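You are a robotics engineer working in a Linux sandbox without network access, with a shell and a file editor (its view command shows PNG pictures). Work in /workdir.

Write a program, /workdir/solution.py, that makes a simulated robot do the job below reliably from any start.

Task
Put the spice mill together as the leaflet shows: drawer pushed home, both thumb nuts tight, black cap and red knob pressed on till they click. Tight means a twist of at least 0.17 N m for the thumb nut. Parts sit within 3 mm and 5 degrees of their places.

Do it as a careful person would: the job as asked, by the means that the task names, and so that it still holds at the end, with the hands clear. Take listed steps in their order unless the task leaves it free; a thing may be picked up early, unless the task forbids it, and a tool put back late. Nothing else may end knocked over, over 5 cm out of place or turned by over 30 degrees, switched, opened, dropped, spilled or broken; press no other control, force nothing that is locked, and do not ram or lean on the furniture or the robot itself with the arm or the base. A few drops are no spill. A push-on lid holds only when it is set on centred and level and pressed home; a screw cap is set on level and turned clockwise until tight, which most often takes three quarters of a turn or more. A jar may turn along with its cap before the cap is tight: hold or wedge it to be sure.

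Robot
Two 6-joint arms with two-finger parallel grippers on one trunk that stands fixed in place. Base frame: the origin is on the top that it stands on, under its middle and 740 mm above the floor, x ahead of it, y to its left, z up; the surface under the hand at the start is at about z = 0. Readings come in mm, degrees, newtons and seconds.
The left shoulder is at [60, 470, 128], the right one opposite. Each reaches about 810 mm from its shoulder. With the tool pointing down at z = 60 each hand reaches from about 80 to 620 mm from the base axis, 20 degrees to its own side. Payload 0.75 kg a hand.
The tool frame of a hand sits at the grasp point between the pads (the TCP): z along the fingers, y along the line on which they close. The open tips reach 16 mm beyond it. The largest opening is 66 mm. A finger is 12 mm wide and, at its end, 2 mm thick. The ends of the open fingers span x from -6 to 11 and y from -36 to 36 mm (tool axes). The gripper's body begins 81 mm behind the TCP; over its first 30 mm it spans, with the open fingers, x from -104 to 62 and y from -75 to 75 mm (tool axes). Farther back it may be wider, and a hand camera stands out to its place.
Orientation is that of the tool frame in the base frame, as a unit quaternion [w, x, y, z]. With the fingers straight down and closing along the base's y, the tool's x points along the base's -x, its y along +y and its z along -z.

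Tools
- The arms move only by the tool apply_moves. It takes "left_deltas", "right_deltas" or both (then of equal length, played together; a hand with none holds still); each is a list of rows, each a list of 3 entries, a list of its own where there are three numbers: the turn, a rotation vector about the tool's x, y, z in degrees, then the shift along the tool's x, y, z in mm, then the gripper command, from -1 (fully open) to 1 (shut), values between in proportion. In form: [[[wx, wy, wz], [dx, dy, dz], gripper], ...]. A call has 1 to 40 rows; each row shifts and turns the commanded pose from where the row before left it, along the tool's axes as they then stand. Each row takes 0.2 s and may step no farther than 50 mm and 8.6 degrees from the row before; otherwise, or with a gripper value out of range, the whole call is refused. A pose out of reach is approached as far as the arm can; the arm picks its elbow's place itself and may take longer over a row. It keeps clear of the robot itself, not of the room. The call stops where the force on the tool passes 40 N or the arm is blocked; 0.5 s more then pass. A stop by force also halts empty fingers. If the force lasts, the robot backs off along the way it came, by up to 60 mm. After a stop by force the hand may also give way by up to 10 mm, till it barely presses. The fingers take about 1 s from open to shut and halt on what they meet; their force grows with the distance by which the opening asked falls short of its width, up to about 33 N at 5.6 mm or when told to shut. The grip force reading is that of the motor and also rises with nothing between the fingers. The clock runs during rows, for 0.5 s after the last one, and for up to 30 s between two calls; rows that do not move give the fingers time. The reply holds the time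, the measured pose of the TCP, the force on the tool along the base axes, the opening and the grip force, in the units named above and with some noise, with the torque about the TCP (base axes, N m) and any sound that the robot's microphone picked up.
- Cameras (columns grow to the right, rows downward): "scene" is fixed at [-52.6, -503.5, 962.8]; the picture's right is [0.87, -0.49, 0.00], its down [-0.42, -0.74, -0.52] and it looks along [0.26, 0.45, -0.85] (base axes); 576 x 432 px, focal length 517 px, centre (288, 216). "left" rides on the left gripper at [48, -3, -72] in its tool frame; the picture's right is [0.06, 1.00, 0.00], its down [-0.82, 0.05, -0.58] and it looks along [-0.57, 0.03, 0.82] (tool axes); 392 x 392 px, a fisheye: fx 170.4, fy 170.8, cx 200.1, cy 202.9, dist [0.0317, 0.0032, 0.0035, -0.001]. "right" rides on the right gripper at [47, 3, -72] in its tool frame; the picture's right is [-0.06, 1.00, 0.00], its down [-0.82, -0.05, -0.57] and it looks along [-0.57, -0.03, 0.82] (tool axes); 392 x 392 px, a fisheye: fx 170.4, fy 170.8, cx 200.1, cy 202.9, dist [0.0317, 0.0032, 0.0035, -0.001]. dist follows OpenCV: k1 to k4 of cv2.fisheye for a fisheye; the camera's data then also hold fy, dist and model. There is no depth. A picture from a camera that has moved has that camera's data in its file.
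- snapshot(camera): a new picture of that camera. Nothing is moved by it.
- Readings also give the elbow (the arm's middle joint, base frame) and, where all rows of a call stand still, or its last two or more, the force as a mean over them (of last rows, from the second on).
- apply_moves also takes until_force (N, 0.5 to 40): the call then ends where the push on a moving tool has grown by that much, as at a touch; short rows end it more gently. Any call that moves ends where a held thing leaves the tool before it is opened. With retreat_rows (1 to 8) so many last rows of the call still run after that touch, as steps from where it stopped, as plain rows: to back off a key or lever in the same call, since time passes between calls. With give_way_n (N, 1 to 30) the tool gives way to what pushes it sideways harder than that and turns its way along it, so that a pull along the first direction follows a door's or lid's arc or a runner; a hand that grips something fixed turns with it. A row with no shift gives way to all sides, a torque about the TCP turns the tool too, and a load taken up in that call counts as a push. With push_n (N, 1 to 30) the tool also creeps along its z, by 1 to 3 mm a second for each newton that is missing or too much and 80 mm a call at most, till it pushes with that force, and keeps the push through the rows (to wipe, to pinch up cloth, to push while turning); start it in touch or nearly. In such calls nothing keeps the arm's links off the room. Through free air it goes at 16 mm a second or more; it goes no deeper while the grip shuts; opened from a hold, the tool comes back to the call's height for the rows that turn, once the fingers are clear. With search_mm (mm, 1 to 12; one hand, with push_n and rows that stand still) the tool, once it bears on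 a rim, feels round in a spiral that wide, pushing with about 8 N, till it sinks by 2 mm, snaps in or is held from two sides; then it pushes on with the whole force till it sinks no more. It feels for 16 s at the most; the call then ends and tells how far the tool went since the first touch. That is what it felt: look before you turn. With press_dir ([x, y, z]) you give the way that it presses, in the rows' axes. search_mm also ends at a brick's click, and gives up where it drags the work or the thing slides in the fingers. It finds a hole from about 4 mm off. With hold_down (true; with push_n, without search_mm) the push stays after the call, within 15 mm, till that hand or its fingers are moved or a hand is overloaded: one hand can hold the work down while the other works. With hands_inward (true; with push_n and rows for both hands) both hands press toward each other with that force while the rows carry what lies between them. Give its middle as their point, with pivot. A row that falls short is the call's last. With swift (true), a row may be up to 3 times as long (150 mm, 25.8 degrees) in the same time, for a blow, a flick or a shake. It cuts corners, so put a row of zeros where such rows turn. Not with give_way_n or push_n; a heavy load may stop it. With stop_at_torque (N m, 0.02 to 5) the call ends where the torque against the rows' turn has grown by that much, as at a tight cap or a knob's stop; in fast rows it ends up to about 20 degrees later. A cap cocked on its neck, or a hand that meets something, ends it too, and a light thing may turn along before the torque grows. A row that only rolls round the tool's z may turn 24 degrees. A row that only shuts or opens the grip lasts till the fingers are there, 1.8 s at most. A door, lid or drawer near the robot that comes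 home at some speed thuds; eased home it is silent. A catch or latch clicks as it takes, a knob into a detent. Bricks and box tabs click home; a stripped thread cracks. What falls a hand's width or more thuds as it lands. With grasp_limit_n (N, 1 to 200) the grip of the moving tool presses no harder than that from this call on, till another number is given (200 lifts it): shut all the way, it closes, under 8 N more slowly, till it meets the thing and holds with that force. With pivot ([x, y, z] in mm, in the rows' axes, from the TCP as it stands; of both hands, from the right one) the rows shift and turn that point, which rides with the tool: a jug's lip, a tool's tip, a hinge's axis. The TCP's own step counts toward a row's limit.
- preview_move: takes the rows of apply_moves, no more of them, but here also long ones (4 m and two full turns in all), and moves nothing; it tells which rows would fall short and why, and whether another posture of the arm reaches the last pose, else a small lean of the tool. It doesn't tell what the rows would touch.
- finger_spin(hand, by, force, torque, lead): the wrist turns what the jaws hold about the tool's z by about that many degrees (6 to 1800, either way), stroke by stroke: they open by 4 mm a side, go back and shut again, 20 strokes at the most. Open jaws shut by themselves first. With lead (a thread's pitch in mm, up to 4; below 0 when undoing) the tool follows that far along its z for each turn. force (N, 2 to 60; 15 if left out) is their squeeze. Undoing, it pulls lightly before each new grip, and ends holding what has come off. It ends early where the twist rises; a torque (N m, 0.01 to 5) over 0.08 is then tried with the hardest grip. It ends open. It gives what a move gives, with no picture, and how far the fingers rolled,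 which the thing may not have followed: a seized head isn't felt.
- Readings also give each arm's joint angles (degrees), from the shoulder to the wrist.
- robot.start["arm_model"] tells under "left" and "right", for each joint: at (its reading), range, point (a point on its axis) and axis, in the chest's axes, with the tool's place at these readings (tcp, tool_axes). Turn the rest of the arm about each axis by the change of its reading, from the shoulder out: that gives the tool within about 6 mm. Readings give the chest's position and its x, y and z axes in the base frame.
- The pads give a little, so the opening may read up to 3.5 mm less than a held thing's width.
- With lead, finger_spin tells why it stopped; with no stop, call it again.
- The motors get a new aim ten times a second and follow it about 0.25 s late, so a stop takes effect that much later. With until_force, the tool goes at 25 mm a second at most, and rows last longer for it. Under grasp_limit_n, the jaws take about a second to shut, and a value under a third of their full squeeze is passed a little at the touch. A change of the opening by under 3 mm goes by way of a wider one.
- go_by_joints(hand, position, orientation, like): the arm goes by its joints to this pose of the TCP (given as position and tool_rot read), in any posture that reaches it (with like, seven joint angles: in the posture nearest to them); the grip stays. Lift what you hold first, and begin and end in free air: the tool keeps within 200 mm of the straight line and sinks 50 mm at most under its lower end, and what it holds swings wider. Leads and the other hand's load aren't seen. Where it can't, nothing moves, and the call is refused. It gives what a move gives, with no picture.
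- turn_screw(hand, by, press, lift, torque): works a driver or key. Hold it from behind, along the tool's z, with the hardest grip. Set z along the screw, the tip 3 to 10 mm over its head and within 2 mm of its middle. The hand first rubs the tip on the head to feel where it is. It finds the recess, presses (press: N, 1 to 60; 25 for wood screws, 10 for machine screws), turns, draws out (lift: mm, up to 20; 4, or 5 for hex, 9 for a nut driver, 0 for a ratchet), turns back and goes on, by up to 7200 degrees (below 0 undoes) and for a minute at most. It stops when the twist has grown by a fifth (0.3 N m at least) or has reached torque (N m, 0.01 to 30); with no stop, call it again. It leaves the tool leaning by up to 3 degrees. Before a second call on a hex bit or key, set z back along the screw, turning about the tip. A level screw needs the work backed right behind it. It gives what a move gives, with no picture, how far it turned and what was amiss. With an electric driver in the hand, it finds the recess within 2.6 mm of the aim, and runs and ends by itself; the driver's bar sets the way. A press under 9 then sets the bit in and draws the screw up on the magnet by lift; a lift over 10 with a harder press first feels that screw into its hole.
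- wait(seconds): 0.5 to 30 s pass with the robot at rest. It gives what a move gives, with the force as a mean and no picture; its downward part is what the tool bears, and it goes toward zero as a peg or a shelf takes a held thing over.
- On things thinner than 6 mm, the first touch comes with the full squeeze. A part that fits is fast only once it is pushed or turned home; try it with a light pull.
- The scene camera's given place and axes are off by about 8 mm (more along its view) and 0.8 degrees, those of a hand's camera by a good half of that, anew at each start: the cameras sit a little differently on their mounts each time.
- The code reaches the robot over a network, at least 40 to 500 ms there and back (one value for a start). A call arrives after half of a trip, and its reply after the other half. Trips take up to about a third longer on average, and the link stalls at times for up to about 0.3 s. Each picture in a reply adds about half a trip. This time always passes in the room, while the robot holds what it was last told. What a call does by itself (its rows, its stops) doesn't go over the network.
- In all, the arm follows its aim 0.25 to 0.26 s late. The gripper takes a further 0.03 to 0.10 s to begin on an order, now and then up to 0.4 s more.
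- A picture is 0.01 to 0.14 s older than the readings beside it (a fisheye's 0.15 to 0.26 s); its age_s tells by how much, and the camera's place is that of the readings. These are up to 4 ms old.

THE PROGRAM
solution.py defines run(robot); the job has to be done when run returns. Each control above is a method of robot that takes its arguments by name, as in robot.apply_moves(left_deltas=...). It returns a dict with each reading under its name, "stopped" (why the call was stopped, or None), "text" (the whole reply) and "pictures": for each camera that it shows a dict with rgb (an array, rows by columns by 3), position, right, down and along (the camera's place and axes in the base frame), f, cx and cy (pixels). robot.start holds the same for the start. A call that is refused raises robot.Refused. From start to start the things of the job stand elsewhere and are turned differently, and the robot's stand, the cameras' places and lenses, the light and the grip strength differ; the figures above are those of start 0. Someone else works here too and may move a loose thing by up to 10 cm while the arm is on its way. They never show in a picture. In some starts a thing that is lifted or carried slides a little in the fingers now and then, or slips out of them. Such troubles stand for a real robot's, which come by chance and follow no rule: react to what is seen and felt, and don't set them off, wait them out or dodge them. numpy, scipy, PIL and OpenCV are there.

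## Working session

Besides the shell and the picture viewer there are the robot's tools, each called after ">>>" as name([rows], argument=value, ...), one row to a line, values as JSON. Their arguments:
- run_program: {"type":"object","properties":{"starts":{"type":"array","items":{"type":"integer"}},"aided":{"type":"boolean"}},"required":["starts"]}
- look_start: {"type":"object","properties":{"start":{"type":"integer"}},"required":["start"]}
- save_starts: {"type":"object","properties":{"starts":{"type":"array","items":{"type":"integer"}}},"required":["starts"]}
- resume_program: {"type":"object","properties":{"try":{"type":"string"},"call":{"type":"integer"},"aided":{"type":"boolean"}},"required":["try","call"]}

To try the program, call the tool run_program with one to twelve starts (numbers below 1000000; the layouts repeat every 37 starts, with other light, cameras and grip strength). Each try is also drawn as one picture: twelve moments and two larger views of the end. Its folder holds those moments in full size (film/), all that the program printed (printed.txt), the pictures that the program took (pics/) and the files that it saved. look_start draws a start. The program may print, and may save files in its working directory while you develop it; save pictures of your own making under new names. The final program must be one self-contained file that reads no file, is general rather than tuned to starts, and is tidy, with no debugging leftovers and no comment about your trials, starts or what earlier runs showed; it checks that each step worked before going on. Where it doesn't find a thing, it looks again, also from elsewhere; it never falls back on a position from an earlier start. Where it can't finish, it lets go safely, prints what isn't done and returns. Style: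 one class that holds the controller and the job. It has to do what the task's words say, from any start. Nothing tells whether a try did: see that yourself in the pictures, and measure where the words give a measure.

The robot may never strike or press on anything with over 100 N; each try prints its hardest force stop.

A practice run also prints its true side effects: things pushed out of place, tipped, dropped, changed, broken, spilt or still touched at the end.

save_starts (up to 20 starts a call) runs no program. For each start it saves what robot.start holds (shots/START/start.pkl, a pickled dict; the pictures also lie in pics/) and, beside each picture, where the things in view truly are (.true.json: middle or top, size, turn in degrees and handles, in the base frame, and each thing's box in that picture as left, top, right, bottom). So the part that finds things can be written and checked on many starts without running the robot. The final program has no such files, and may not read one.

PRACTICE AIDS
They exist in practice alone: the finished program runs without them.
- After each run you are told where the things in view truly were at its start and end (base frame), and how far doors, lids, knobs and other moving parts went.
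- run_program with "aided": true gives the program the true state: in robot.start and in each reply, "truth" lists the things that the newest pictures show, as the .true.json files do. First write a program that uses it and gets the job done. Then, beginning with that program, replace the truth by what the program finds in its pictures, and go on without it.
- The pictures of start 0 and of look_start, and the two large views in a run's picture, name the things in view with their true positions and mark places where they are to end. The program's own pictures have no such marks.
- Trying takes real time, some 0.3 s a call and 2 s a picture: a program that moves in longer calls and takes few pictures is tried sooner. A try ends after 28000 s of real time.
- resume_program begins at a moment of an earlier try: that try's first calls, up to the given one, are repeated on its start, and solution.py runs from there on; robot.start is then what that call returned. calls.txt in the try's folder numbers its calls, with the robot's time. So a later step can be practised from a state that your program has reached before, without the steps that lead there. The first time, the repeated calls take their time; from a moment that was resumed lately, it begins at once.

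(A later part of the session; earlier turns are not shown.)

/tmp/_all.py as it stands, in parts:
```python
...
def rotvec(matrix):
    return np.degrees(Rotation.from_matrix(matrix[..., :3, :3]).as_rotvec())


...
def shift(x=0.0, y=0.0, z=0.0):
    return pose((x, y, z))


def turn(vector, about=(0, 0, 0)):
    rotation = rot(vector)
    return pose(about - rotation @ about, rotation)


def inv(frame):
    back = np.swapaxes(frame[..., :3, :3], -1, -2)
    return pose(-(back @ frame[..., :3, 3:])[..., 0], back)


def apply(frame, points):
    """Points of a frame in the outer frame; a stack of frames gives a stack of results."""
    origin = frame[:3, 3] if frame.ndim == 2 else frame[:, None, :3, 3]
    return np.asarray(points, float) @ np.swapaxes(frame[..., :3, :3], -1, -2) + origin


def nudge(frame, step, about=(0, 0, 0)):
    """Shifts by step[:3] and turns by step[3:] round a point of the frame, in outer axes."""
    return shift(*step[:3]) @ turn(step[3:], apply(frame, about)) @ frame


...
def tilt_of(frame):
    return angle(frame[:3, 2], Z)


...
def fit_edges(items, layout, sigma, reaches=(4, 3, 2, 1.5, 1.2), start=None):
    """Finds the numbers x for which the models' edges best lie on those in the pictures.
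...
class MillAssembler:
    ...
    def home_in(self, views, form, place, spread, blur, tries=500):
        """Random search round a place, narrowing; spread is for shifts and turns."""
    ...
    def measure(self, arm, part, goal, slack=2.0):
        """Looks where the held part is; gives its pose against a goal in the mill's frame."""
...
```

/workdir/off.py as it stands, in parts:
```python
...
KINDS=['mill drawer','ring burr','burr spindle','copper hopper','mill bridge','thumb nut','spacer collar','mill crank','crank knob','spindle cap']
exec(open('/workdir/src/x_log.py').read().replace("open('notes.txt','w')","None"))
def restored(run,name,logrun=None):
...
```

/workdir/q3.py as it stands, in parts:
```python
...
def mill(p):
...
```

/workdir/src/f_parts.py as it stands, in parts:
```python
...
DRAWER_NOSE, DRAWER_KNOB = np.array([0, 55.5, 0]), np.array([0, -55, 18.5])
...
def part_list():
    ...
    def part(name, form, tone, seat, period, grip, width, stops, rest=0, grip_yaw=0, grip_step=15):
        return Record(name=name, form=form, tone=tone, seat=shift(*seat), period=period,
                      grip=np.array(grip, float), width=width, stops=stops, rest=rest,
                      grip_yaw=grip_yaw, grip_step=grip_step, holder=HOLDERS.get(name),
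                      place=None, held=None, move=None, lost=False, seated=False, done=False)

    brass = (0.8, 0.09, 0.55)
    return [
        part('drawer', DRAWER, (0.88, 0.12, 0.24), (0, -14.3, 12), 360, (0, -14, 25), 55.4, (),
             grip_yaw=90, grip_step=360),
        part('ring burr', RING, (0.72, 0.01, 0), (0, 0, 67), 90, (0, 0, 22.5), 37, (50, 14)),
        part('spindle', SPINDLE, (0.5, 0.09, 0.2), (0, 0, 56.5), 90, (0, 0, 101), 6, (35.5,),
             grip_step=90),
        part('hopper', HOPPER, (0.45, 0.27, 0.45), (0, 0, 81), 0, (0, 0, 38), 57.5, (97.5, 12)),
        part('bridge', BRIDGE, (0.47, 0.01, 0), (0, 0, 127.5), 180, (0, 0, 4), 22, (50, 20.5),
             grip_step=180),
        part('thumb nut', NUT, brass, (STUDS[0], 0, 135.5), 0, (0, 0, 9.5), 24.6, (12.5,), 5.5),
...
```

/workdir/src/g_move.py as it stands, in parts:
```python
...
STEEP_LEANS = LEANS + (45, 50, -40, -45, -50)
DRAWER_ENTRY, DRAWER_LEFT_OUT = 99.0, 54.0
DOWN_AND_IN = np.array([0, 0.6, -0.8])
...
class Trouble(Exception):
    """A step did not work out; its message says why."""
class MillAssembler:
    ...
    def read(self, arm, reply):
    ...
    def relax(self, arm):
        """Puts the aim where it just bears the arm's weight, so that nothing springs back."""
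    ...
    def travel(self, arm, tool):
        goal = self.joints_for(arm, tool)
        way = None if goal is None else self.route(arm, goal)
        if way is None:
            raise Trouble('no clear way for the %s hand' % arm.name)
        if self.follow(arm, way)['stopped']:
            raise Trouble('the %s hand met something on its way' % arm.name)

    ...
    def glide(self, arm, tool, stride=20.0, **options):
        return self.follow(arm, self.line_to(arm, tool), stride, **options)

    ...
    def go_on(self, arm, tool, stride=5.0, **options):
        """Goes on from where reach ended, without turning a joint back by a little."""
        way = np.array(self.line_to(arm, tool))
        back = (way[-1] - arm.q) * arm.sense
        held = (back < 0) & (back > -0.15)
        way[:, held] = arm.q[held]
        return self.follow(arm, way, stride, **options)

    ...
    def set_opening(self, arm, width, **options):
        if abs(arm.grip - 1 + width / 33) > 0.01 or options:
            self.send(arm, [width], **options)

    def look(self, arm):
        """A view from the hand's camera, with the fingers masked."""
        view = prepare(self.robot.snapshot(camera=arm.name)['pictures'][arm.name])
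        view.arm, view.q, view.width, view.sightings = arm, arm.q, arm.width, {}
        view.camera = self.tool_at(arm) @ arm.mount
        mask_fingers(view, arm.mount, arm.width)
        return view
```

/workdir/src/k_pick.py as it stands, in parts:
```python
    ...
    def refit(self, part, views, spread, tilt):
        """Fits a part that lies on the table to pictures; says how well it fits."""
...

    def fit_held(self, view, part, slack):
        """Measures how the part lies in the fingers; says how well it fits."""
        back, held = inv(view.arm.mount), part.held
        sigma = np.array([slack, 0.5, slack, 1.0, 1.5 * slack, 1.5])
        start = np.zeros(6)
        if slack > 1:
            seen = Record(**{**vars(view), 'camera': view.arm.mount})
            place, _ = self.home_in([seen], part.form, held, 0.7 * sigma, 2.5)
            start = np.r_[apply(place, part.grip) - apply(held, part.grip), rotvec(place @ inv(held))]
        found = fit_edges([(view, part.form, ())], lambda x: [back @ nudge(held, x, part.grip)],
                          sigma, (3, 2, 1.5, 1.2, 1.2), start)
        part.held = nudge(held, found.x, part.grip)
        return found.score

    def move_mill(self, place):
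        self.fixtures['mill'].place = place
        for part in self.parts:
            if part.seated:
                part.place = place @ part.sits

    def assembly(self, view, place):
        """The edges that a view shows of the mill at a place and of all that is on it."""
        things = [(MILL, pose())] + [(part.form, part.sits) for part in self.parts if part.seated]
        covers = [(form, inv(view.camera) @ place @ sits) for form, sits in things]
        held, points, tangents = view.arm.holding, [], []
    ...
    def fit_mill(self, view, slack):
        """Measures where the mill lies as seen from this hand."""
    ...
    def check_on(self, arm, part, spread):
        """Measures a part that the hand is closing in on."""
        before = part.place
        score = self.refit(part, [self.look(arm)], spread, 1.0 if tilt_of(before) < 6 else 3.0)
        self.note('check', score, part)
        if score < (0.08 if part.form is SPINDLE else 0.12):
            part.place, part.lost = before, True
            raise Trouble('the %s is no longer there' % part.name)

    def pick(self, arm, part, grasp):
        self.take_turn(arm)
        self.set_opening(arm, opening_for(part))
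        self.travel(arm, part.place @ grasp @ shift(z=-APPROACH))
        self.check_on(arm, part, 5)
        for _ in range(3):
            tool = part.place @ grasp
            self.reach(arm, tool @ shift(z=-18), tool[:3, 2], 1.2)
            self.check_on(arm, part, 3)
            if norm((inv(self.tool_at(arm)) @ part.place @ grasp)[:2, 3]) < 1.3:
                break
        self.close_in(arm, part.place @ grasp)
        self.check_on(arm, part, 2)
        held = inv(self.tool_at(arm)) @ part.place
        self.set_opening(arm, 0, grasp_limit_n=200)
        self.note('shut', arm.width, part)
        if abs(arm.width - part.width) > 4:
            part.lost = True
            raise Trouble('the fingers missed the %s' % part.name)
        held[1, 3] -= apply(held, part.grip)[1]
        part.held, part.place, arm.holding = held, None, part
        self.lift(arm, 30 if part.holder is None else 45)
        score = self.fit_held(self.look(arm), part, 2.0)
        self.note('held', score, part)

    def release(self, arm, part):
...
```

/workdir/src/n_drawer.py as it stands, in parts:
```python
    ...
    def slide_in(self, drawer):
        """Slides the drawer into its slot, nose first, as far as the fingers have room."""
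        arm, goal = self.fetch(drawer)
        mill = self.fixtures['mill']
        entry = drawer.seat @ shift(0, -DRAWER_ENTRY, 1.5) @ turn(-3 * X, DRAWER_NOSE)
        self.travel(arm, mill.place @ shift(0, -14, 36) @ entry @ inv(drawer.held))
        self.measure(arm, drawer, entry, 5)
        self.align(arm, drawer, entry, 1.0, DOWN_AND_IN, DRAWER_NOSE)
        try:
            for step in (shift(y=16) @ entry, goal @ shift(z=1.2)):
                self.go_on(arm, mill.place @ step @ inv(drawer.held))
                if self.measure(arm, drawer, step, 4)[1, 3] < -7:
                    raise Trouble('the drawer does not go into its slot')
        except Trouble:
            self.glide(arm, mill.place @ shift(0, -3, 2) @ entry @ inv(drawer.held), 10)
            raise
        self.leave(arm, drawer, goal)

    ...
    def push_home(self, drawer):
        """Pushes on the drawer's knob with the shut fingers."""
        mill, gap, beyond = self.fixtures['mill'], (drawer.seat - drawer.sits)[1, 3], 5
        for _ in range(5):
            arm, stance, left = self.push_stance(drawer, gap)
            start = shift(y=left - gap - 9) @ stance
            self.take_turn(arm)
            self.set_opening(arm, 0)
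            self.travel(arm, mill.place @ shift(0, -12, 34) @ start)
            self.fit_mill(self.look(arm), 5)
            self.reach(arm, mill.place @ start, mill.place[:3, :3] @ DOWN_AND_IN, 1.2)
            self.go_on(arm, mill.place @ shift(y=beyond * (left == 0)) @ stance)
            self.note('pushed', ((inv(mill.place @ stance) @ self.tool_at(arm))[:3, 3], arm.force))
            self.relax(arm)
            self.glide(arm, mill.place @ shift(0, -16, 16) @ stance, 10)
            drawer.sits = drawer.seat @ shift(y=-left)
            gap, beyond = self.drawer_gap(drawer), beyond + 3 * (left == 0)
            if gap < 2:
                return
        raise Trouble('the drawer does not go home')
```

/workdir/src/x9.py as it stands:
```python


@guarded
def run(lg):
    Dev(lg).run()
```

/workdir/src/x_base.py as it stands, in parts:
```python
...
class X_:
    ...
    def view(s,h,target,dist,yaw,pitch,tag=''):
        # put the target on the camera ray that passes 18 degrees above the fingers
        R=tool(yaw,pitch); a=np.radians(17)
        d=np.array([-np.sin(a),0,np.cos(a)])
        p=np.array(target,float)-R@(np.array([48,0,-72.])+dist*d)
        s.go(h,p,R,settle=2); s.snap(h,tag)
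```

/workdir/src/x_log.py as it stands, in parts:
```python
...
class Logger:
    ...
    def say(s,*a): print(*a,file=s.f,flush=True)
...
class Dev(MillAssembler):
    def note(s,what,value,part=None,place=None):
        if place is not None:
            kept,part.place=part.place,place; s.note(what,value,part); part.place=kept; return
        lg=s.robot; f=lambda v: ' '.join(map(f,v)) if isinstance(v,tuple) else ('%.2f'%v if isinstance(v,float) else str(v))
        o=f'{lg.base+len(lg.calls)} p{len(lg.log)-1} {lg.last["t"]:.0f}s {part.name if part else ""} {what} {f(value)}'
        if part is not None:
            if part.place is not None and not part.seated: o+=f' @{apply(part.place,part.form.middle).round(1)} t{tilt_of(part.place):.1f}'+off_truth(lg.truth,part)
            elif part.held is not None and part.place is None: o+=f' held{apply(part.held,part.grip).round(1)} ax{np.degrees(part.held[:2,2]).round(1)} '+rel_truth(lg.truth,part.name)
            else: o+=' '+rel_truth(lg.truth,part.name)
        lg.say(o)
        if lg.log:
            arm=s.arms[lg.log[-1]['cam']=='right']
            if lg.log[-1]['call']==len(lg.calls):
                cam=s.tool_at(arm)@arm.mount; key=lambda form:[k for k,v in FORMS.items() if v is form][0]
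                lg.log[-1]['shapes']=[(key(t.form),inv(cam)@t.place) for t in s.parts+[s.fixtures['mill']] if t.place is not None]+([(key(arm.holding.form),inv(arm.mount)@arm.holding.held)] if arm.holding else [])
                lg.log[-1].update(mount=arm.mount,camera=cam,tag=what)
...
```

View /workdir/v/a.png

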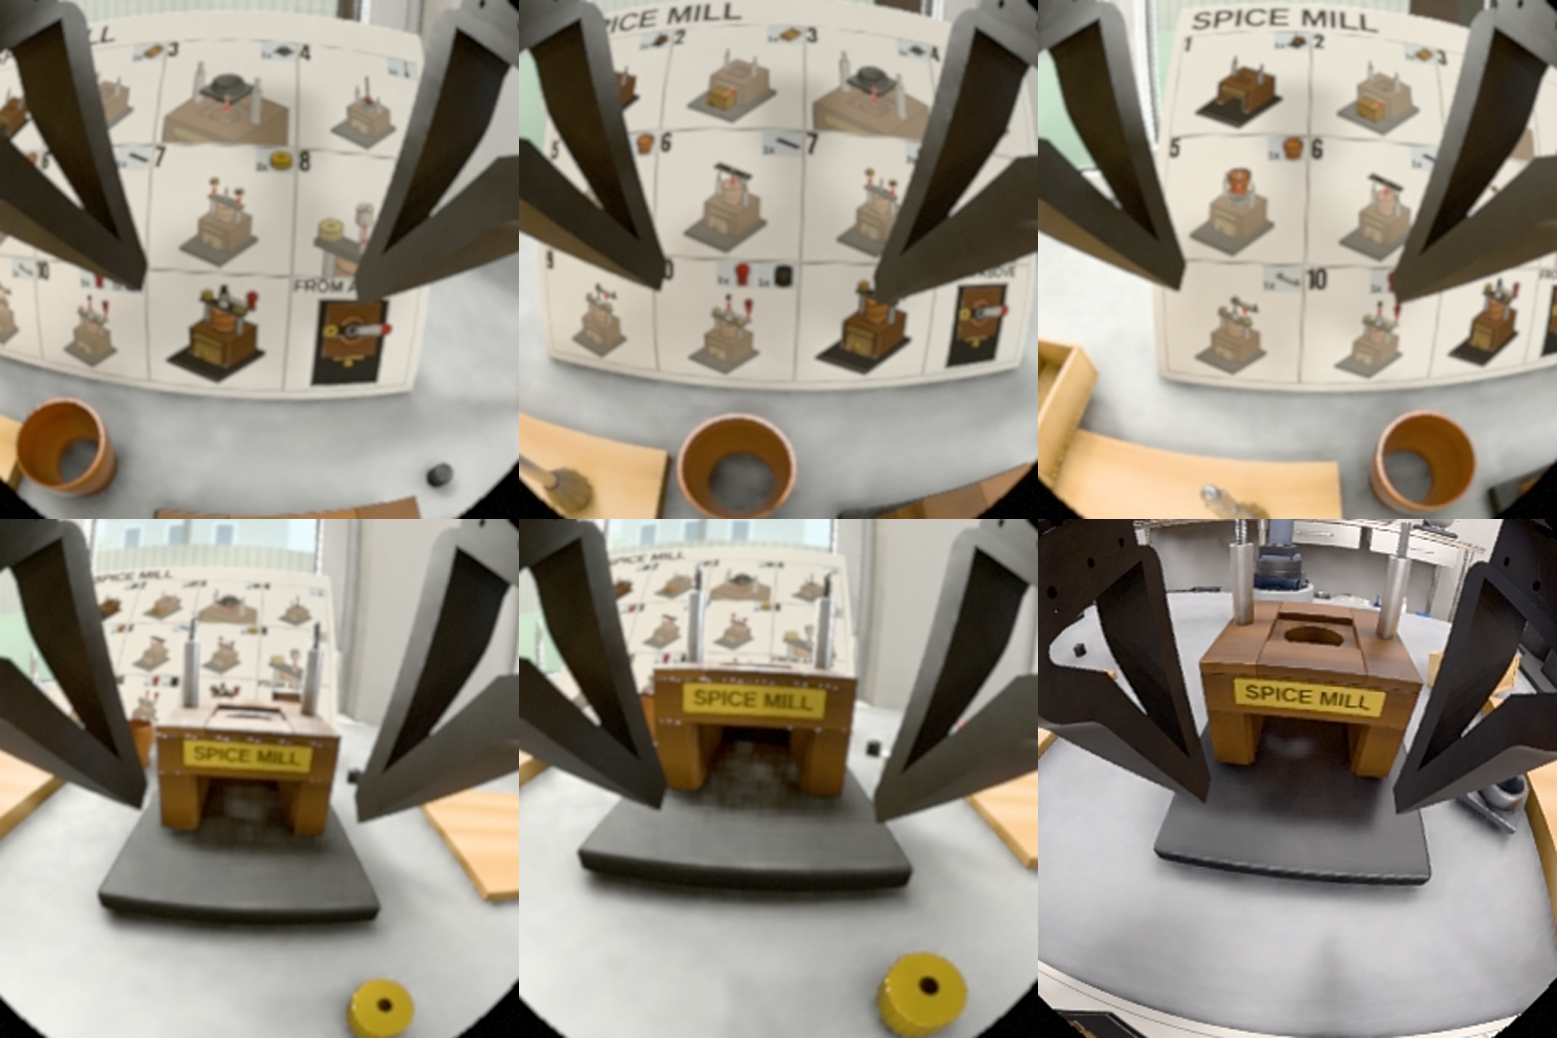

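```bash
cd /workdir && python3 - <<'EOF'
def sub(f,a,b,n=1):
    s=open(f).read(); assert s.count(a)>=1,(f,a); open(f,'w').write(s.replace(a,b) if n==0 else s.replace(a,b,n))
sub('src/f_parts.py',"(0, -14.3, 12), 360","(0, -19.5, 15), 360")
sub('src/g_move.py',"99.0, 54.0","94.5, 49.0")
f='src/n_drawer.py'
sub(f,"shift(0, -DRAWER_ENTRY, 1.5) @ turn(-3 * X, DRAWER_NOSE)","shift(0, -DRAWER_ENTRY, 0.8) @ turn(-2 * X, DRAWER_NOSE)")
sub(f,"""            for step in (shift(y=16) @ entry, goal @ shift(z=1.2)):
                self.go_on(arm, mill.place @ step @ inv(drawer.held))
                if self.measure(arm, drawer, step, 4)[1, 3] < -7:
                    raise Trouble('the drawer does not go into its slot')
""","""            for step in (shift(y=17) @ entry @ turn(X, DRAWER_NOSE), goal @ shift(z=0.8)):
                for tries_left in (1, 0):
                    self.go_on(arm, mill.place @ step @ inv(drawer.held))
                    if self.measure(arm, drawer, step, 4)[1, 3] > -6:
                        break
                    if not tries_left:
                        raise Trouble('the drawer does not go into its slot')
""")
sub(f,"""            self.glide(arm, mill.place @ shift(0, -3, 2) @ entry @ inv(drawer.held), 10)
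""","""            for back in (3, 10):
                self.relax(arm)
                self.glide(arm, mill.place @ shift(y=-back) @ entry @ inv(drawer.held), 8)
""")
sub(f,"""            self.set_opening(arm, 0)
            self.travel(arm, mill.place @ shift(0, -12, 34) @ start)
            self.fit_mill(self.look(arm), 5)
""","""            self.set_opening(arm, 45)
            self.travel(arm, mill.place @ shift(0, -12, 34) @ start)
            self.fit_mill(self.look(arm), 5)
            self.set_opening(arm, 0)
""")
sub(f,"gap, beyond = self.fixtures['mill'], (drawer.seat - drawer.sits)[1, 3], 5","gap, beyond = self.fixtures['mill'], (drawer.seat - drawer.sits)[1, 3], 3")
sub(f,"            if gap < 2:\n","            if gap < 2 and left == 0:\n")
f='src/k_pick.py'
s=open(f).read(); a=s.index("    def fit_held("); b=s.index("    def move_mill(")
s=s[:a]+'''    def fit_held(self, view, part, slack):
        """Measures how the part lies in the fingers, and looks wider where it has slid."""
        back, held = inv(view.arm.mount), part.held
        seen = Record(**{**vars(view), 'camera': view.arm.mount})

        def fit(slack, place):
            sigma = np.array([slack, 0.5, slack, 1.0, 1.5 * slack, 1.5])
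            if slack > 1:
                place, _ = self.home_in([seen], part.form, place, 0.7 * sigma, 2.5)
            start = np.r_[apply(place, part.grip) - apply(held, part.grip), rotvec(place @ inv(held))]
            found = fit_edges([(view, part.form, ())], lambda x: [back @ nudge(held, x, part.grip)],
                              sigma, (3, 2, 1.5, 1.2, 1.2), start)
            return found.score, nudge(held, found.x, part.grip)

        score, part.held = fit(slack, held)
        if score < 0.7 * part.usual_fit:
            wide, place = max((fit(5, nudge(held, (0, 0, 0, 0, pitch, 0), part.grip))
                               for pitch in (0, -12, 12, -24, 24)), key=lambda entry: entry[0])
            self.note('wide', (score, wide, part.usual_fit))
            if wide > score + 0.06:
                score, part.held = wide, place
        return score

'''+s[b:]
s=s.replace("""        score = self.fit_held(self.look(arm), part, 2.0)
        self.note('held', score, part)
""","""        score = self.fit_held(self.look(arm), part, 2.0)
        self.note('held', score, part)
""")
open(f,'w').write(s)
sub(f,"""        score = self.refit(part, [self.look(arm)], spread, 1.0 if tilt_of(before) < 6 else 3.0)
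""","""        score = self.refit(part, [self.look(arm)], spread, 1.0 if tilt_of(before) < 6 else 3.0)
        part.usual_fit = score
""")
sub('src/x_log.py',"        lg=s.robot; f=lambda","""        if what=='TROUBLE':
            s.troubles=getattr(s,'troubles',0)+1
            if s.troubles>9: s.robot.say('TROUBLE',value); raise RuntimeError('too many troubles')
        lg=s.robot; f=lambda""")
EOF
./mk.sh x_log.py x9.py; free -g | head -2; df -h /workdir | tail -1; du -sh runs
```

```text
               total        used        free      shared  buff/cache   available
Mem:               3           0           3           0           0           3
/dev/vda        252G  2.4G   79G   3% /
837M	runs
```

>>> run_program(starts=[0,3,2,5,12,13], aided=true)

```text
start 0: the program ran to its end; ended at 1044 s after 698 calls; force stops 0; side effects: none; picture: runs/033_start0/film.png
truly, at the start (base frame, mm): spice mill body middle [285.0, 80.0, 74.0], turned -90.0 degrees; mill drawer middle [398.0, 452.0, 35.0], turned -89.0 degrees; ring burr middle [203.0, 471.0, 30.0], turned 139.0 degrees; burr spindle middle [365.0, 300.0, 67.0], turned -90.0 degrees; copper hopper middle [393.0, 205.0, 23.0], turned -131.0 degrees; mill bridge middle [305.0, 413.0, 29.0], turned -90.0 degrees; spacer collar middle [334.0, -34.0, 9.0], turned -78.0 degrees; mill crank middle [187.0, -205.0, 21.0], turned 46.0 degrees; thumb nut middle [148.0, 27.0, 7.0], turned -177.0 degrees; thumb nut middle [210.0, -335.0, 7.0], turned -109.0 degrees; spindle cap middle [381.0, -36.0, 8.0], turned -38.0 degrees; crank knob middle [415.0, -173.0, 18.0], turned -148.0 degrees; spice mill leaflet middle [557.0, 169.0, 133.0], turned -91.0 degrees; mill works board middle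 [290.0, 370.0, 12.0], turned -90.0 degrees; mill crank board middle [266.0, -180.0, 5.0], turned -98.0 degrees
truly, at the end (base frame, mm): spice mill body middle [280.0, 73.0, 74.0], turned -85.0 degrees; mill drawer middle [290.0, 73.0, 33.0], turned -85.0 degrees; ring burr middle [307.0, 76.0, 80.0], turned 94.0 degrees; burr spindle middle [308.0, 76.0, 117.0], turned -85.0 degrees; copper hopper middle [307.0, 76.0, 104.0], turned 156.0 degrees; mill bridge middle [307.0, 76.0, 131.0], turned -85.0 degrees; spacer collar middle [308.0, 76.0, 144.0], turned -134.0 degrees; mill crank middle [311.0, 42.0, 161.0], turned -85.0 degrees; thumb nut middle [304.0, 117.0, 142.0], turned 143.0 degrees; thumb nut middle [311.0, 33.0, 142.0], turned 141.0 degrees; spindle cap middle [308.0, 76.0, 176.0], turned -44.0 degrees; crank knob middle [314.0, 5.0, 172.0], turned 110.0 degrees; mill works board middle [290.0, 370.0, 12.0], turned -90.0 degrees; shipping label middle [195.0, 670.0, 75.0], turned -90.0 degrees; label feeder middle [221.0, 670.0, 38.0], turned -90.0 degrees; mill crank board middle [266.0, -180.0, 5.0], turned -98.0 degrees
The spice mill is put together.

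start 3: the program ran to its end; ended at 1051 s after 648 calls; force stops 0; side effects: none; picture: runs/033_start3/film.png
truly, at the start (base frame, mm): spice mill body middle [335.0, 35.0, 74.0], turned 151.0 degrees; mill drawer middle [205.0, 299.0, 35.0], turned -117.0 degrees; ring burr middle [493.0, 428.0, 13.0], turned -117.0 degrees; burr spindle middle [350.0, 216.0, 67.0], turned -95.0 degrees; copper hopper middle [228.0, 449.0, 23.0], turned -2.0 degrees; mill bridge middle [300.0, 334.0, 29.0], turned -95.0 degrees; spacer collar middle [180.0, -135.0, 9.0], turned -168.0 degrees; mill crank middle [444.0, -324.0, 17.0], turned -22.0 degrees; thumb nut middle [336.0, -221.0, 17.0], turned -152.0 degrees; thumb nut middle [272.0, -390.0, 7.0], turned -161.0 degrees; spindle cap middle [312.0, -133.0, 8.0], turned -166.0 degrees; crank knob middle [200.0, -175.0, 18.0], turned 9.0 degrees; mill crank board middle [340.0, -260.0, 5.0], turned -90.0 degrees; spice mill leaflet middle [595.0, 123.0, 133.0], turned -87.0 degrees; mill works board middle [281.0, 293.0, 12.0], turned -95.0 degrees
truly, at the end (base frame, mm): spice mill body middle [335.0, 35.0, 74.0], turned 151.0 degrees; mill drawer middle [330.0, 25.0, 33.0], turned 151.0 degrees; ring burr middle [321.0, 11.0, 80.0], turned 61.0 degrees; burr spindle middle [321.0, 10.0, 117.0], turned -28.0 degrees; copper hopper middle [322.0, 10.0, 104.0], turned 176.0 degrees; mill bridge middle [321.0, 10.0, 131.0], turned 151.0 degrees; spacer collar middle [321.0, 10.0, 144.0], turned 136.0 degrees; mill crank middle [291.0, 27.0, 161.0], turned 150.0 degrees; thumb nut middle [358.0, -10.0, 142.0], turned -103.0 degrees; thumb nut middle [285.0, 31.0, 142.0], turned -41.0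 degrees; spindle cap middle [320.0, 10.0, 176.0], turned -148.0 degrees; crank knob middle [259.0, 45.0, 171.0], turned 161.0 degrees; label feeder middle [271.0, 620.0, 38.0], turned -90.0 degrees; mill works board middle [281.0, 293.0, 12.0], turned -95.0 degrees; mill crank board middle [340.0, -260.0, 5.0], turned -90.0 degrees
The spice mill is put together.

start 2: the program ran to its end; ended at 336 s after 218 calls; force stops 1, the hardest at 40 N; side effects: none; picture: runs/033_start2/film.png
truly, at the start (base frame, mm): spice mill body middle [359.0, 20.0, 74.0], turned 43.0 degrees; mill drawer middle [228.0, 265.0, 34.0], turned 69.0 degrees; ring burr middle [244.0, 437.0, 21.0], turned -156.0 degrees; burr spindle middle [421.0, 241.0, 67.0], turned -100.0 degrees; copper hopper middle [469.0, 318.0, 40.0], turned 115.0 degrees; mill bridge middle [381.0, 363.0, 29.0], turned -100.0 degrees; spacer collar middle [278.0, -388.0, 19.0], turned -121.0 degrees; mill crank middle [303.0, -125.0, 11.0], turned -178.0 degrees; thumb nut middle [445.0, -383.0, 7.0], turned 18.0 degrees; thumb nut middle [450.0, -332.0, 7.0], turned 102.0 degrees; spindle cap middle [172.0, -158.0, 8.0], turned -88.0 degrees; crank knob middle [142.0, -224.0, 11.0], turned -140.0 degrees; mill crank board middle [299.0, -292.0, 5.0], turned -103.0 degrees; spice mill leaflet middle [609.0, 7.0, 133.0], turned -89.0 degrees; mill works board middle [359.0, 323.0, 12.0], turned -100.0 degrees
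truly, at the end (base frame, mm): spice mill body middle [360.0, 23.0, 74.0], turned 44.0 degrees; mill drawer middle [157.0, -20.0, 18.0], turned -149.0 degrees; ring burr middle [244.0, 437.0, 21.0], turned -156.0 degrees; burr spindle middle [421.0, 241.0, 67.0], turned -100.0 degrees; copper hopper middle [469.0, 318.0, 40.0], turned 115.0 degrees; mill bridge middle [381.0, 363.0, 29.0], turned -100.0 degrees; spacer collar middle [278.0, -388.0, 19.0], turned -121.0 degrees; mill crank middle [303.0, -125.0, 11.0], turned -178.0 degrees; thumb nut middle [445.0, -383.0, 7.0], turned 18.0 degrees; thumb nut middle [450.0, -332.0, 7.0], turned 102.0 degrees; spindle cap middle [172.0, -158.0, 8.0], turned -88.0 degrees; crank knob middle [142.0, -224.0, 11.0], turned -140.0 degrees; shipping label middle [245.0, 620.0, 75.0], turned -90.0 degrees; label feeder middle [271.0, 620.0, 38.0], turned -90.0 degrees; mill works board middle [359.0, 323.0, 12.0], turned -100.0 degrees; mill crank board middle [299.0, -292.0, 5.0], turned -103.0 degrees
Stopped, because the right hand cannot reach there.
Not done: drawer, ring burr, spindle, hopper, bridge, thumb nut, thumb nut, spacer, crank, red knob, black cap.

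start 5: the program ran to its end; ended at 732 s after 441 calls; force stops 0; side effects: none; picture: runs/033_start5/film.png
truly, at the start (base frame, mm): spice mill body middle [200.0, 102.0, 74.0], turned 81.0 degrees; mill drawer middle [202.0, 270.0, 35.0], turned -76.0 degrees; ring burr middle [208.0, 445.0, 30.0], turned -117.0 degrees; burr spindle middle [384.0, 286.0, 67.0], turned -90.0 degrees; copper hopper middle [431.0, 494.0, 30.0], turned -15.0 degrees; mill bridge middle [325.0, 399.0, 29.0], turned -90.0 degrees; spacer collar middle [355.0, -207.0, 19.0], turned 140.0 degrees; mill crank middle [296.0, -104.0, 11.0], turned -21.0 degrees; thumb nut middle [398.0, -334.0, 7.0], turned -22.0 degrees; thumb nut middle [420.0, -279.0, 12.0], turned 101.0 degrees; spindle cap middle [178.0, -229.0, 8.0], turned 110.0 degrees; crank knob middle [186.0, -344.0, 18.0], turned 149.0 degrees; mill crank board middle [320.0, -229.0, 5.0], turned -83.0 degrees; spice mill leaflet middle [548.0, 88.0, 133.0], turned -89.0 degrees; mill works board middle [310.0, 356.0, 12.0], turned -90.0 degrees
truly, at the end (base frame, mm): spice mill body middle [200.0, 102.0, 74.0], turned 81.0 degrees; mill drawer middle [189.0, 104.0, 33.0], turned 80.0 degrees; ring burr middle [173.0, 107.0, 80.0], turned 171.0 degrees; burr spindle middle [173.0, 107.0, 117.0], turned 80.0 degrees; copper hopper middle [173.0, 108.0, 104.0], turned 36.0 degrees; mill bridge middle [173.0, 107.0, 132.0], turned 81.0 degrees; spacer collar middle [355.0, -207.0, 19.0], turned 140.0 degrees; mill crank middle [296.0, -104.0, 11.0], turned -21.0 degrees; thumb nut middle [166.0, 65.0, 142.0], turned 128.0 degrees; thumb nut middle [420.0, -279.0, 12.0], turned 101.0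 degrees; spindle cap middle [178.0, -229.0, 8.0], turned 110.0 degrees; crank knob middle [186.0, -344.0, 18.0], turned 149.0 degrees; shipping label middle [195.0, 670.0, 75.0], turned -90.0 degrees; mill works board middle [310.0, 356.0, 12.0], turned -90.0 degrees; label feeder middle [221.0, 670.0, 38.0], turned -90.0 degrees; mill crank board middle [320.0, -229.0, 5.0], turned -83.0 degrees
CRASH

start 12: the program ran to its end; ended at 393 s after 225 calls; force stops 0; side effects: none; picture: runs/033_start12/film.png
truly, at the start (base frame, mm): spice mill body middle [310.0, 118.0, 74.0], turned 87.0 degrees; mill drawer middle [242.0, 274.0, 35.0], turned 26.0 degrees; ring burr middle [273.0, 507.0, 17.0], turned 133.0 degrees; burr spindle middle [370.0, 293.0, 67.0], turned -93.0 degrees; copper hopper middle [127.0, 271.0, 23.0], turned -146.0 degrees; mill bridge middle [316.0, 409.0, 29.0], turned -93.0 degrees; spacer collar middle [223.0, -227.0, 9.0], turned 150.0 degrees; mill crank middle [358.0, -314.0, 21.0], turned 52.0 degrees; thumb nut middle [284.0, -72.0, 7.0], turned 33.0 degrees; thumb nut middle [134.0, -47.0, 7.0], turned 108.0 degrees; spindle cap middle [228.0, -77.0, 8.0], turned -103.0 degrees; crank knob middle [105.0, -182.0, 18.0], turned -91.0 degrees; spice mill leaflet middle [537.0, 131.0, 133.0], turned -91.0 degrees; mill crank board middle [345.0, -232.0, 5.0], turned -86.0 degrees; mill works board middle [299.0, 366.0, 12.0], turned -93.0 degrees
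truly, at the end (base frame, mm): spice mill body middle [310.0, 118.0, 74.0], turned 87.0 degrees; mill drawer middle [299.0, 120.0, 33.0], turned 86.0 degrees; ring burr middle [283.0, 120.0, 80.0], turned -93.0 degrees; burr spindle middle [290.0, 227.0, 19.0], turned -56.0 degrees; copper hopper middle [127.0, 271.0, 23.0], turned -146.0 degrees; mill bridge middle [316.0, 409.0, 29.0], turned -93.0 degrees; spacer collar middle [223.0, -227.0, 9.0], turned 150.0 degrees; mill crank middle [358.0, -314.0, 21.0], turned 52.0 degrees; thumb nut middle [284.0, -72.0, 7.0], turned 33.0 degrees; thumb nut middle [134.0, -47.0, 7.0], turned 108.0 degrees; spindle cap middle [228.0, -77.0, 8.0], turned -103.0 degrees; crank knob middle [105.0, -182.0, 18.0], turned -91.0 degrees; mill works board middle [299.0, 366.0, 12.0], turned -93.0 degrees; shipping label middle [195.0, 670.0, 75.0], turned -90.0 degrees; label feeder middle [221.0, 670.0, 38.0], turned -90.0 degrees; mill crank board middle [345.0, -232.0, 5.0], turned -86.0 degrees
Stopped, because no hand gets a hold of the spindle.
Not done: spindle, hopper, bridge, thumb nut, thumb nut, spacer, crank, red knob, black cap.

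start 13: the program ran to its end; ended at 344 s after 242 calls; force stops 0; side effects: none; picture: runs/033_start13/film.png
truly, at the start (base frame, mm): spice mill body middle [288.0, -14.0, 74.0], turned 144.0 degrees; mill drawer middle [254.0, 419.0, 33.0], turned -144.0 degrees; ring burr middle [211.0, 196.0, 17.0], turned -20.0 degrees; burr spindle middle [420.0, 221.0, 67.0], turned -90.0 degrees; copper hopper middle [202.0, 324.0, 27.0], turned 51.0 degrees; mill bridge middle [359.0, 333.0, 29.0], turned -90.0 degrees; spacer collar middle [483.0, -134.0, 9.0], turned -23.0 degrees; mill crank middle [407.0, -356.0, 18.0], turned -107.0 degrees; thumb nut middle [428.0, -164.0, 7.0], turned -20.0 degrees; thumb nut middle [242.0, -388.0, 7.0], turned 94.0 degrees; spindle cap middle [436.0, -232.0, 8.0], turned -91.0 degrees; crank knob middle [203.0, -211.0, 18.0], turned -12.0 degrees; mill crank board middle [335.0, -247.0, 5.0], turned -87.0 degrees; mill works board middle [345.0, 290.0, 12.0], turned -90.0 degrees; spice mill leaflet middle [610.0, 17.0, 133.0], turned -90.0 degrees
truly, at the end (base frame, mm): spice mill body middle [288.0, -14.0, 74.0], turned 144.0 degrees; mill drawer middle [282.0, -23.0, 33.0], turned 144.0 degrees; ring burr middle [271.0, -36.0, 80.0], turned 144.0 degrees; burr spindle middle [271.0, -36.0, 117.0], turned -39.0 degrees; copper hopper middle [128.0, 76.0, 23.0], turned 78.0 degrees; mill bridge middle [359.0, 333.0, 29.0], turned -90.0 degrees; spacer collar middle [483.0, -134.0, 9.0], turned -23.0 degrees; mill crank middle [407.0, -356.0, 18.0], turned -107.0 degrees; thumb nut middle [428.0, -164.0, 7.0], turned -20.0 degrees; thumb nut middle [242.0, -388.0, 7.0], turned 94.0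 degrees; spindle cap middle [436.0, -232.0, 8.0], turned -91.0 degrees; crank knob middle [203.0, -211.0, 18.0], turned -12.0 degrees; label feeder middle [271.0, 620.0, 38.0], turned -90.0 degrees; mill works board middle [345.0, 290.0, 12.0], turned -90.0 degrees; mill crank board middle [335.0, -247.0, 5.0], turned -87.0 degrees
Stopped, because no clear way for the right hand.
Not done: hopper, bridge, thumb nut, thumb nut, spacer, crank, red knob, black cap.
```

```bash
cd /workdir && wc -l src/*.py && cat n.sh && cat mk.sh && W=200 ./n.sh 33 2 | tail -60
```

```text
    95 src/a_geom.py
   132 src/b_shape.py
    39 src/c_arm.py
   192 src/d_vis.py
    76 src/e_hand.py
    91 src/f_parts.py
   323 src/g_move.py
   205 src/h_survey.py
   216 src/i_find.py
   163 src/j_plan.py
   154 src/k_pick.py
    69 src/l_fit.py
    91 src/m_screw.py
    73 src/n_drawer.py
   145 src/p_job.py
    38 src/x1.py
    41 src/x2.py
    65 src/x3.py
    33 src/x4.py
    14 src/x5.py
    15 src/x6.py
    16 src/x7.py
     5 src/x8.py
     5 src/x9.py
    57 src/x_base.py
    93 src/x_log.py
  2446 total
#!/bin/bash
# n.sh RUN [start] : notes without noise
cat /workdir/runs/$(printf %03d ${1%%.*})_start${2:-*}/notes.txt | grep -v '  reach' | sed -E 's/\| (left|right) joints allow[^/]*//; s/ \/ stopped in row.*//; s/; the commanded pose.*got//; s/; the commanded pose is now the measured one//; s/the force on the tool changed by as much as was asked/FORCE/; s/STOP None//; s/apply_moves //; s/, .press_dir.: \[[^]]*\]//; s/stopped in row ([0-9]+) \((left|right) hand\)/r\1/; s/  +/ /g' | grep -vE "^ call [0-9]+ \{[^}]*\} *$" | cut -c1-${W:-210}
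#!/bin/bash
# mk.sh TAIL... : concatenates the final pieces and the given dev pieces
cd /workdir/src; cat [a-w]_*.py "$@" > ../solution.py; python3 -m py_compile ../solution.py
58 p25 100s drawer second 0.76 @[233. 262.8 37. ] t16.6 err[ 5. -2. 3.] T16 y1
60 p26 103s spindle first 0.22 @[425.7 242.9 66.4] t0.5 err[ 5. 2. -1.] T0 y-4
62 p27 108s spindle second 0.22 @[425.6 242.6 66. ] t0.7 err[ 5. 2. -1.] T0 y-3
65 p28 115s crank first 0.26 @[ 310.4 -124.6 11.8] t2.2 err[7. 0. 1.] T0 y1
67 p29 120s crank second 0.28 @[ 310.5 -124.6 11.9] t1.2 err[8. 0. 1.] T0 y1
69 p30 122s black cap first 0.40 @[ 180.3 -157.1 9.6] t5.7 err[8. 1. 2.] T0
71 p31 127s black cap second 0.41 @[ 179.5 -157.5 7.1] t2.7 err[ 7. 0. -1.] T0
73 p32 130s red knob first 0.47 @[ 150. -223.5 10.8] t82.4 err[ 8. 0. -0.] T82
75 p33 136s red knob second 0.42 @[ 150. -223.7 11.3] t81.6 err[8. 0. 0.] T82
77 p34 140s thumb nut first 0.58 @[ 459.7 -333.4 6. ] t20.2 err[10. -1. -1.] T0
79 p35 144s thumb nut second 0.56 @[ 460.9 -331.6 7.2] t1.7 err[11. 0. 0.] T0
81 p36 148s thumb nut first 0.47 @[ 456.2 -384.7 7.2] t22.1 err[11. -2. 0.] T0
83 p37 153s thumb nut second 0.48 @[ 455.6 -383.3 6.8] t1.2 err[11. -0. -0.] T0
85 p38 156s spacer first 0.60 @[ 287.2 -386. 18.8] t19.7 err[ 9. 2. -0.] T0
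87 p39 161s spacer second 0.63 @[ 288.7 -389.3 20.8] t0.6 err[11. -1. 2.] T0
CHECKPOINT 0 87
===== drawer
87 p39 161s plan 4.07 left False 10.00
90 p40 171s drawer check 0.47 @[234.4 262.8 36.9] t17.1 err[ 6. -2. 3.] T16 y1
94 p41 174s drawer check 0.46 @[234.6 262.8 36.6] t17.0 err[ 7. -2. 3.] T16 y1
95 p41 176s close_in [-0.1 -0.73 0.45]
97 p42 177s drawer check 0.43 @[234.9 262.5 36.5] t17.0 err[ 7. -2. 2.] T16 y1
98 p42 178s drawer shut 54.70 @[234.9 262.5 36.5] t17.0 err[ 7. -2. 2.] T16 y1
100 p43 180s drawer held 0.42 held[ 3.2 0.1 10.9] ax[-9.2 -0.4] 
112 p45 199s drawer first 0.83 @[197.5 46.8 20.9] t1.5 err[ 4. -2. 3.] T0 y1
114 p46 204s drawer second 0.82 @[197.7 46.8 20.5] t0.9 err[ 5. -2. 3.] T0 y1
114 p46 204s plan 0.71 right True 10.00
117 p47 211s drawer check 0.45 @[197.9 48. 20.8] t0.6 err[ 5. -1. 3.] T0 y1
124 p48 219s drawer check 0.43 @[198.1 48.2 20.5] t0.4 err[ 5. -1. 2.] T0 y1
125 p48 220s close_in [ 1.12 -2.73 0.6 ]
127 p49 221s drawer check 0.40 @[198.1 48.2 20.7] t0.4 err[ 5. -1. 3.] T0 y1
128 p49 223s drawer shut 54.80 @[198.1 48.2 20.7] t0.4 err[ 5. -1. 3.] T0 y1
130 p50 225s drawer held 0.39 held[ 4. -0.2 10.4] ax[-9.8 0.7] true[-102.4 109. 47. ] y-75 t0
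132 p51 230s drawer measure 0.44 0.41 [ 5.77 -17.88 44.09] [ 0.3 -0.59 -0.14] held[ 4.1 0. 10.5] ax[-9.7 0.7] true[ 4.2 -127.1 76. ] y0 t2
139 p52 239s drawer measure 0.41 0.30 [-2.19 -3.21 6.34] [-1.42 0.14 -0.42] held[ 4.2 -0.1 10.1] ax[-7.9 0.4] true[ -1.3 -112.4 33. ] y0 t1
147 p53 248s drawer measure 0.45 0.26 [ 0.08 -5.29 7.24] [ 4.24 -0.51 -0.15] held[ 4.4 -0.1 9. ] ax[-3.4 0.6] true[ 1. -115.9 33. ] y1 t8
155 p54 257s drawer measure 0.38 0.48 [1.29 5.1 0.49] [11.52 0.35 0.66] held[ 4.6 -0.1 7.3] ax[4.6 1. ] true[ 2.1 -107.4 35. ] y1 t11
157 p55 259s drawer measure 0.35 0.51 [ 2.48 -10.83 0.04] [ 8.64 -0.13 0.09] held[5.1 0.2 6.6] ax[13. 1.1] true[ 2.1 -107.4 34. ] y0 t8
159 p56 261s drawer measure 0.39 0.67 [ 2.13 -11.11 0.61] [4.95 1.07 0.54] held[5.3 0.1 6.8] ax[20.1 1.2] true[ 1.4 -106.7 34. ] y-1 t5
163 p56 265s TROUBLE the drawer does not go into its slot
===== drawer
167 p57 269s drawer measure 0.42 0.44 [ -0.98 -13.79 39.24] [ 0.89 -0.98 -1.16] held[5.3 0.1 7. ] ax[20.2 1.2] true[ -1.6 -124.5 74. ] y-1 t1
175 p58 278s drawer measure 0.37 0.60 [0.56 0.55 0.73] [2.72 0.69 0.29] held[5.5 0.1 6.9] ax[22.5 1.1] true[ 0.1 -111. 35. ] y0 t1
179 p59 282s drawer measure 0.37 0.57 [0.24 0.42 0.59] [0.07 0. 0.1 ] held[5.5 0.1 6.9] ax[22.6 1.1] true[ -0.6 -110.3 35. ] y-1 t2
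181 p60 284s drawer measure 0.33 0.61 [-0.81 -1.39 2.16] [-0.11 -1.07 -1.15] held[5.5 0. 6.6] ax[22.8 1. ] true[ -0.5 -95.4 35. ] y-1 t1
183 p61 286s drawer measure 0.33 0.48 [ 0.49 -19.6 2. ] [-1.83 0.55 -0.76] held[5.5 0.1 6.6] ax[21.4 1.6] true[ -0.4 -86.9 36. ] y-1 t2
185 p62 288s drawer measure 0.30 0.50 [ 0.63 -17.87 1.33] [-1.26 0.57 -0.32] held[5.4 0.1 7.1] ax[20. 1.5] true[ 1. -84.1 35. ] y0 t2
189 p62 293s TROUBLE the drawer does not go into its slot
===== drawer
193 p63 298s drawer measure 0.41 0.44 [ -0.35 -15.52 41.34] [0.08 0.05 0.51] held[5.4 0.1 6.9] ax[20.5 1.1] true[ -0.4 -125.8 77. ] y1 t2
201 p64 307s wide 0.09 0.38 0.40
201 p64 307s drawer measure 0.38 0.42 [-0.67 5.63 8.86] [22.75 -0.11 -1.18] held[8.2 0.1 6.3] ax[39.8 1.2] true[ -0.7 -111.7 42. ] y-1 t21
 call 203 {} STOP r3: the force on the tool passed its limit at 40 N (the readings are from after the stop) / stops so far: 1, the hardest at 40 N
203 p64 310s TROUBLE the right hand met something
204 p64 311s TROUBLE the right hand cannot reach there
205 p64 312s TROUBLE the right hand cannot reach there
206 p64 313s TROUBLE the right hand cannot reach there
207 p64 314s TROUBLE the right hand cannot reach there
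208 p64 314s TROUBLE the right hand cannot reach there
END t 335.9 cpu 41 real 297 in calls 215
```

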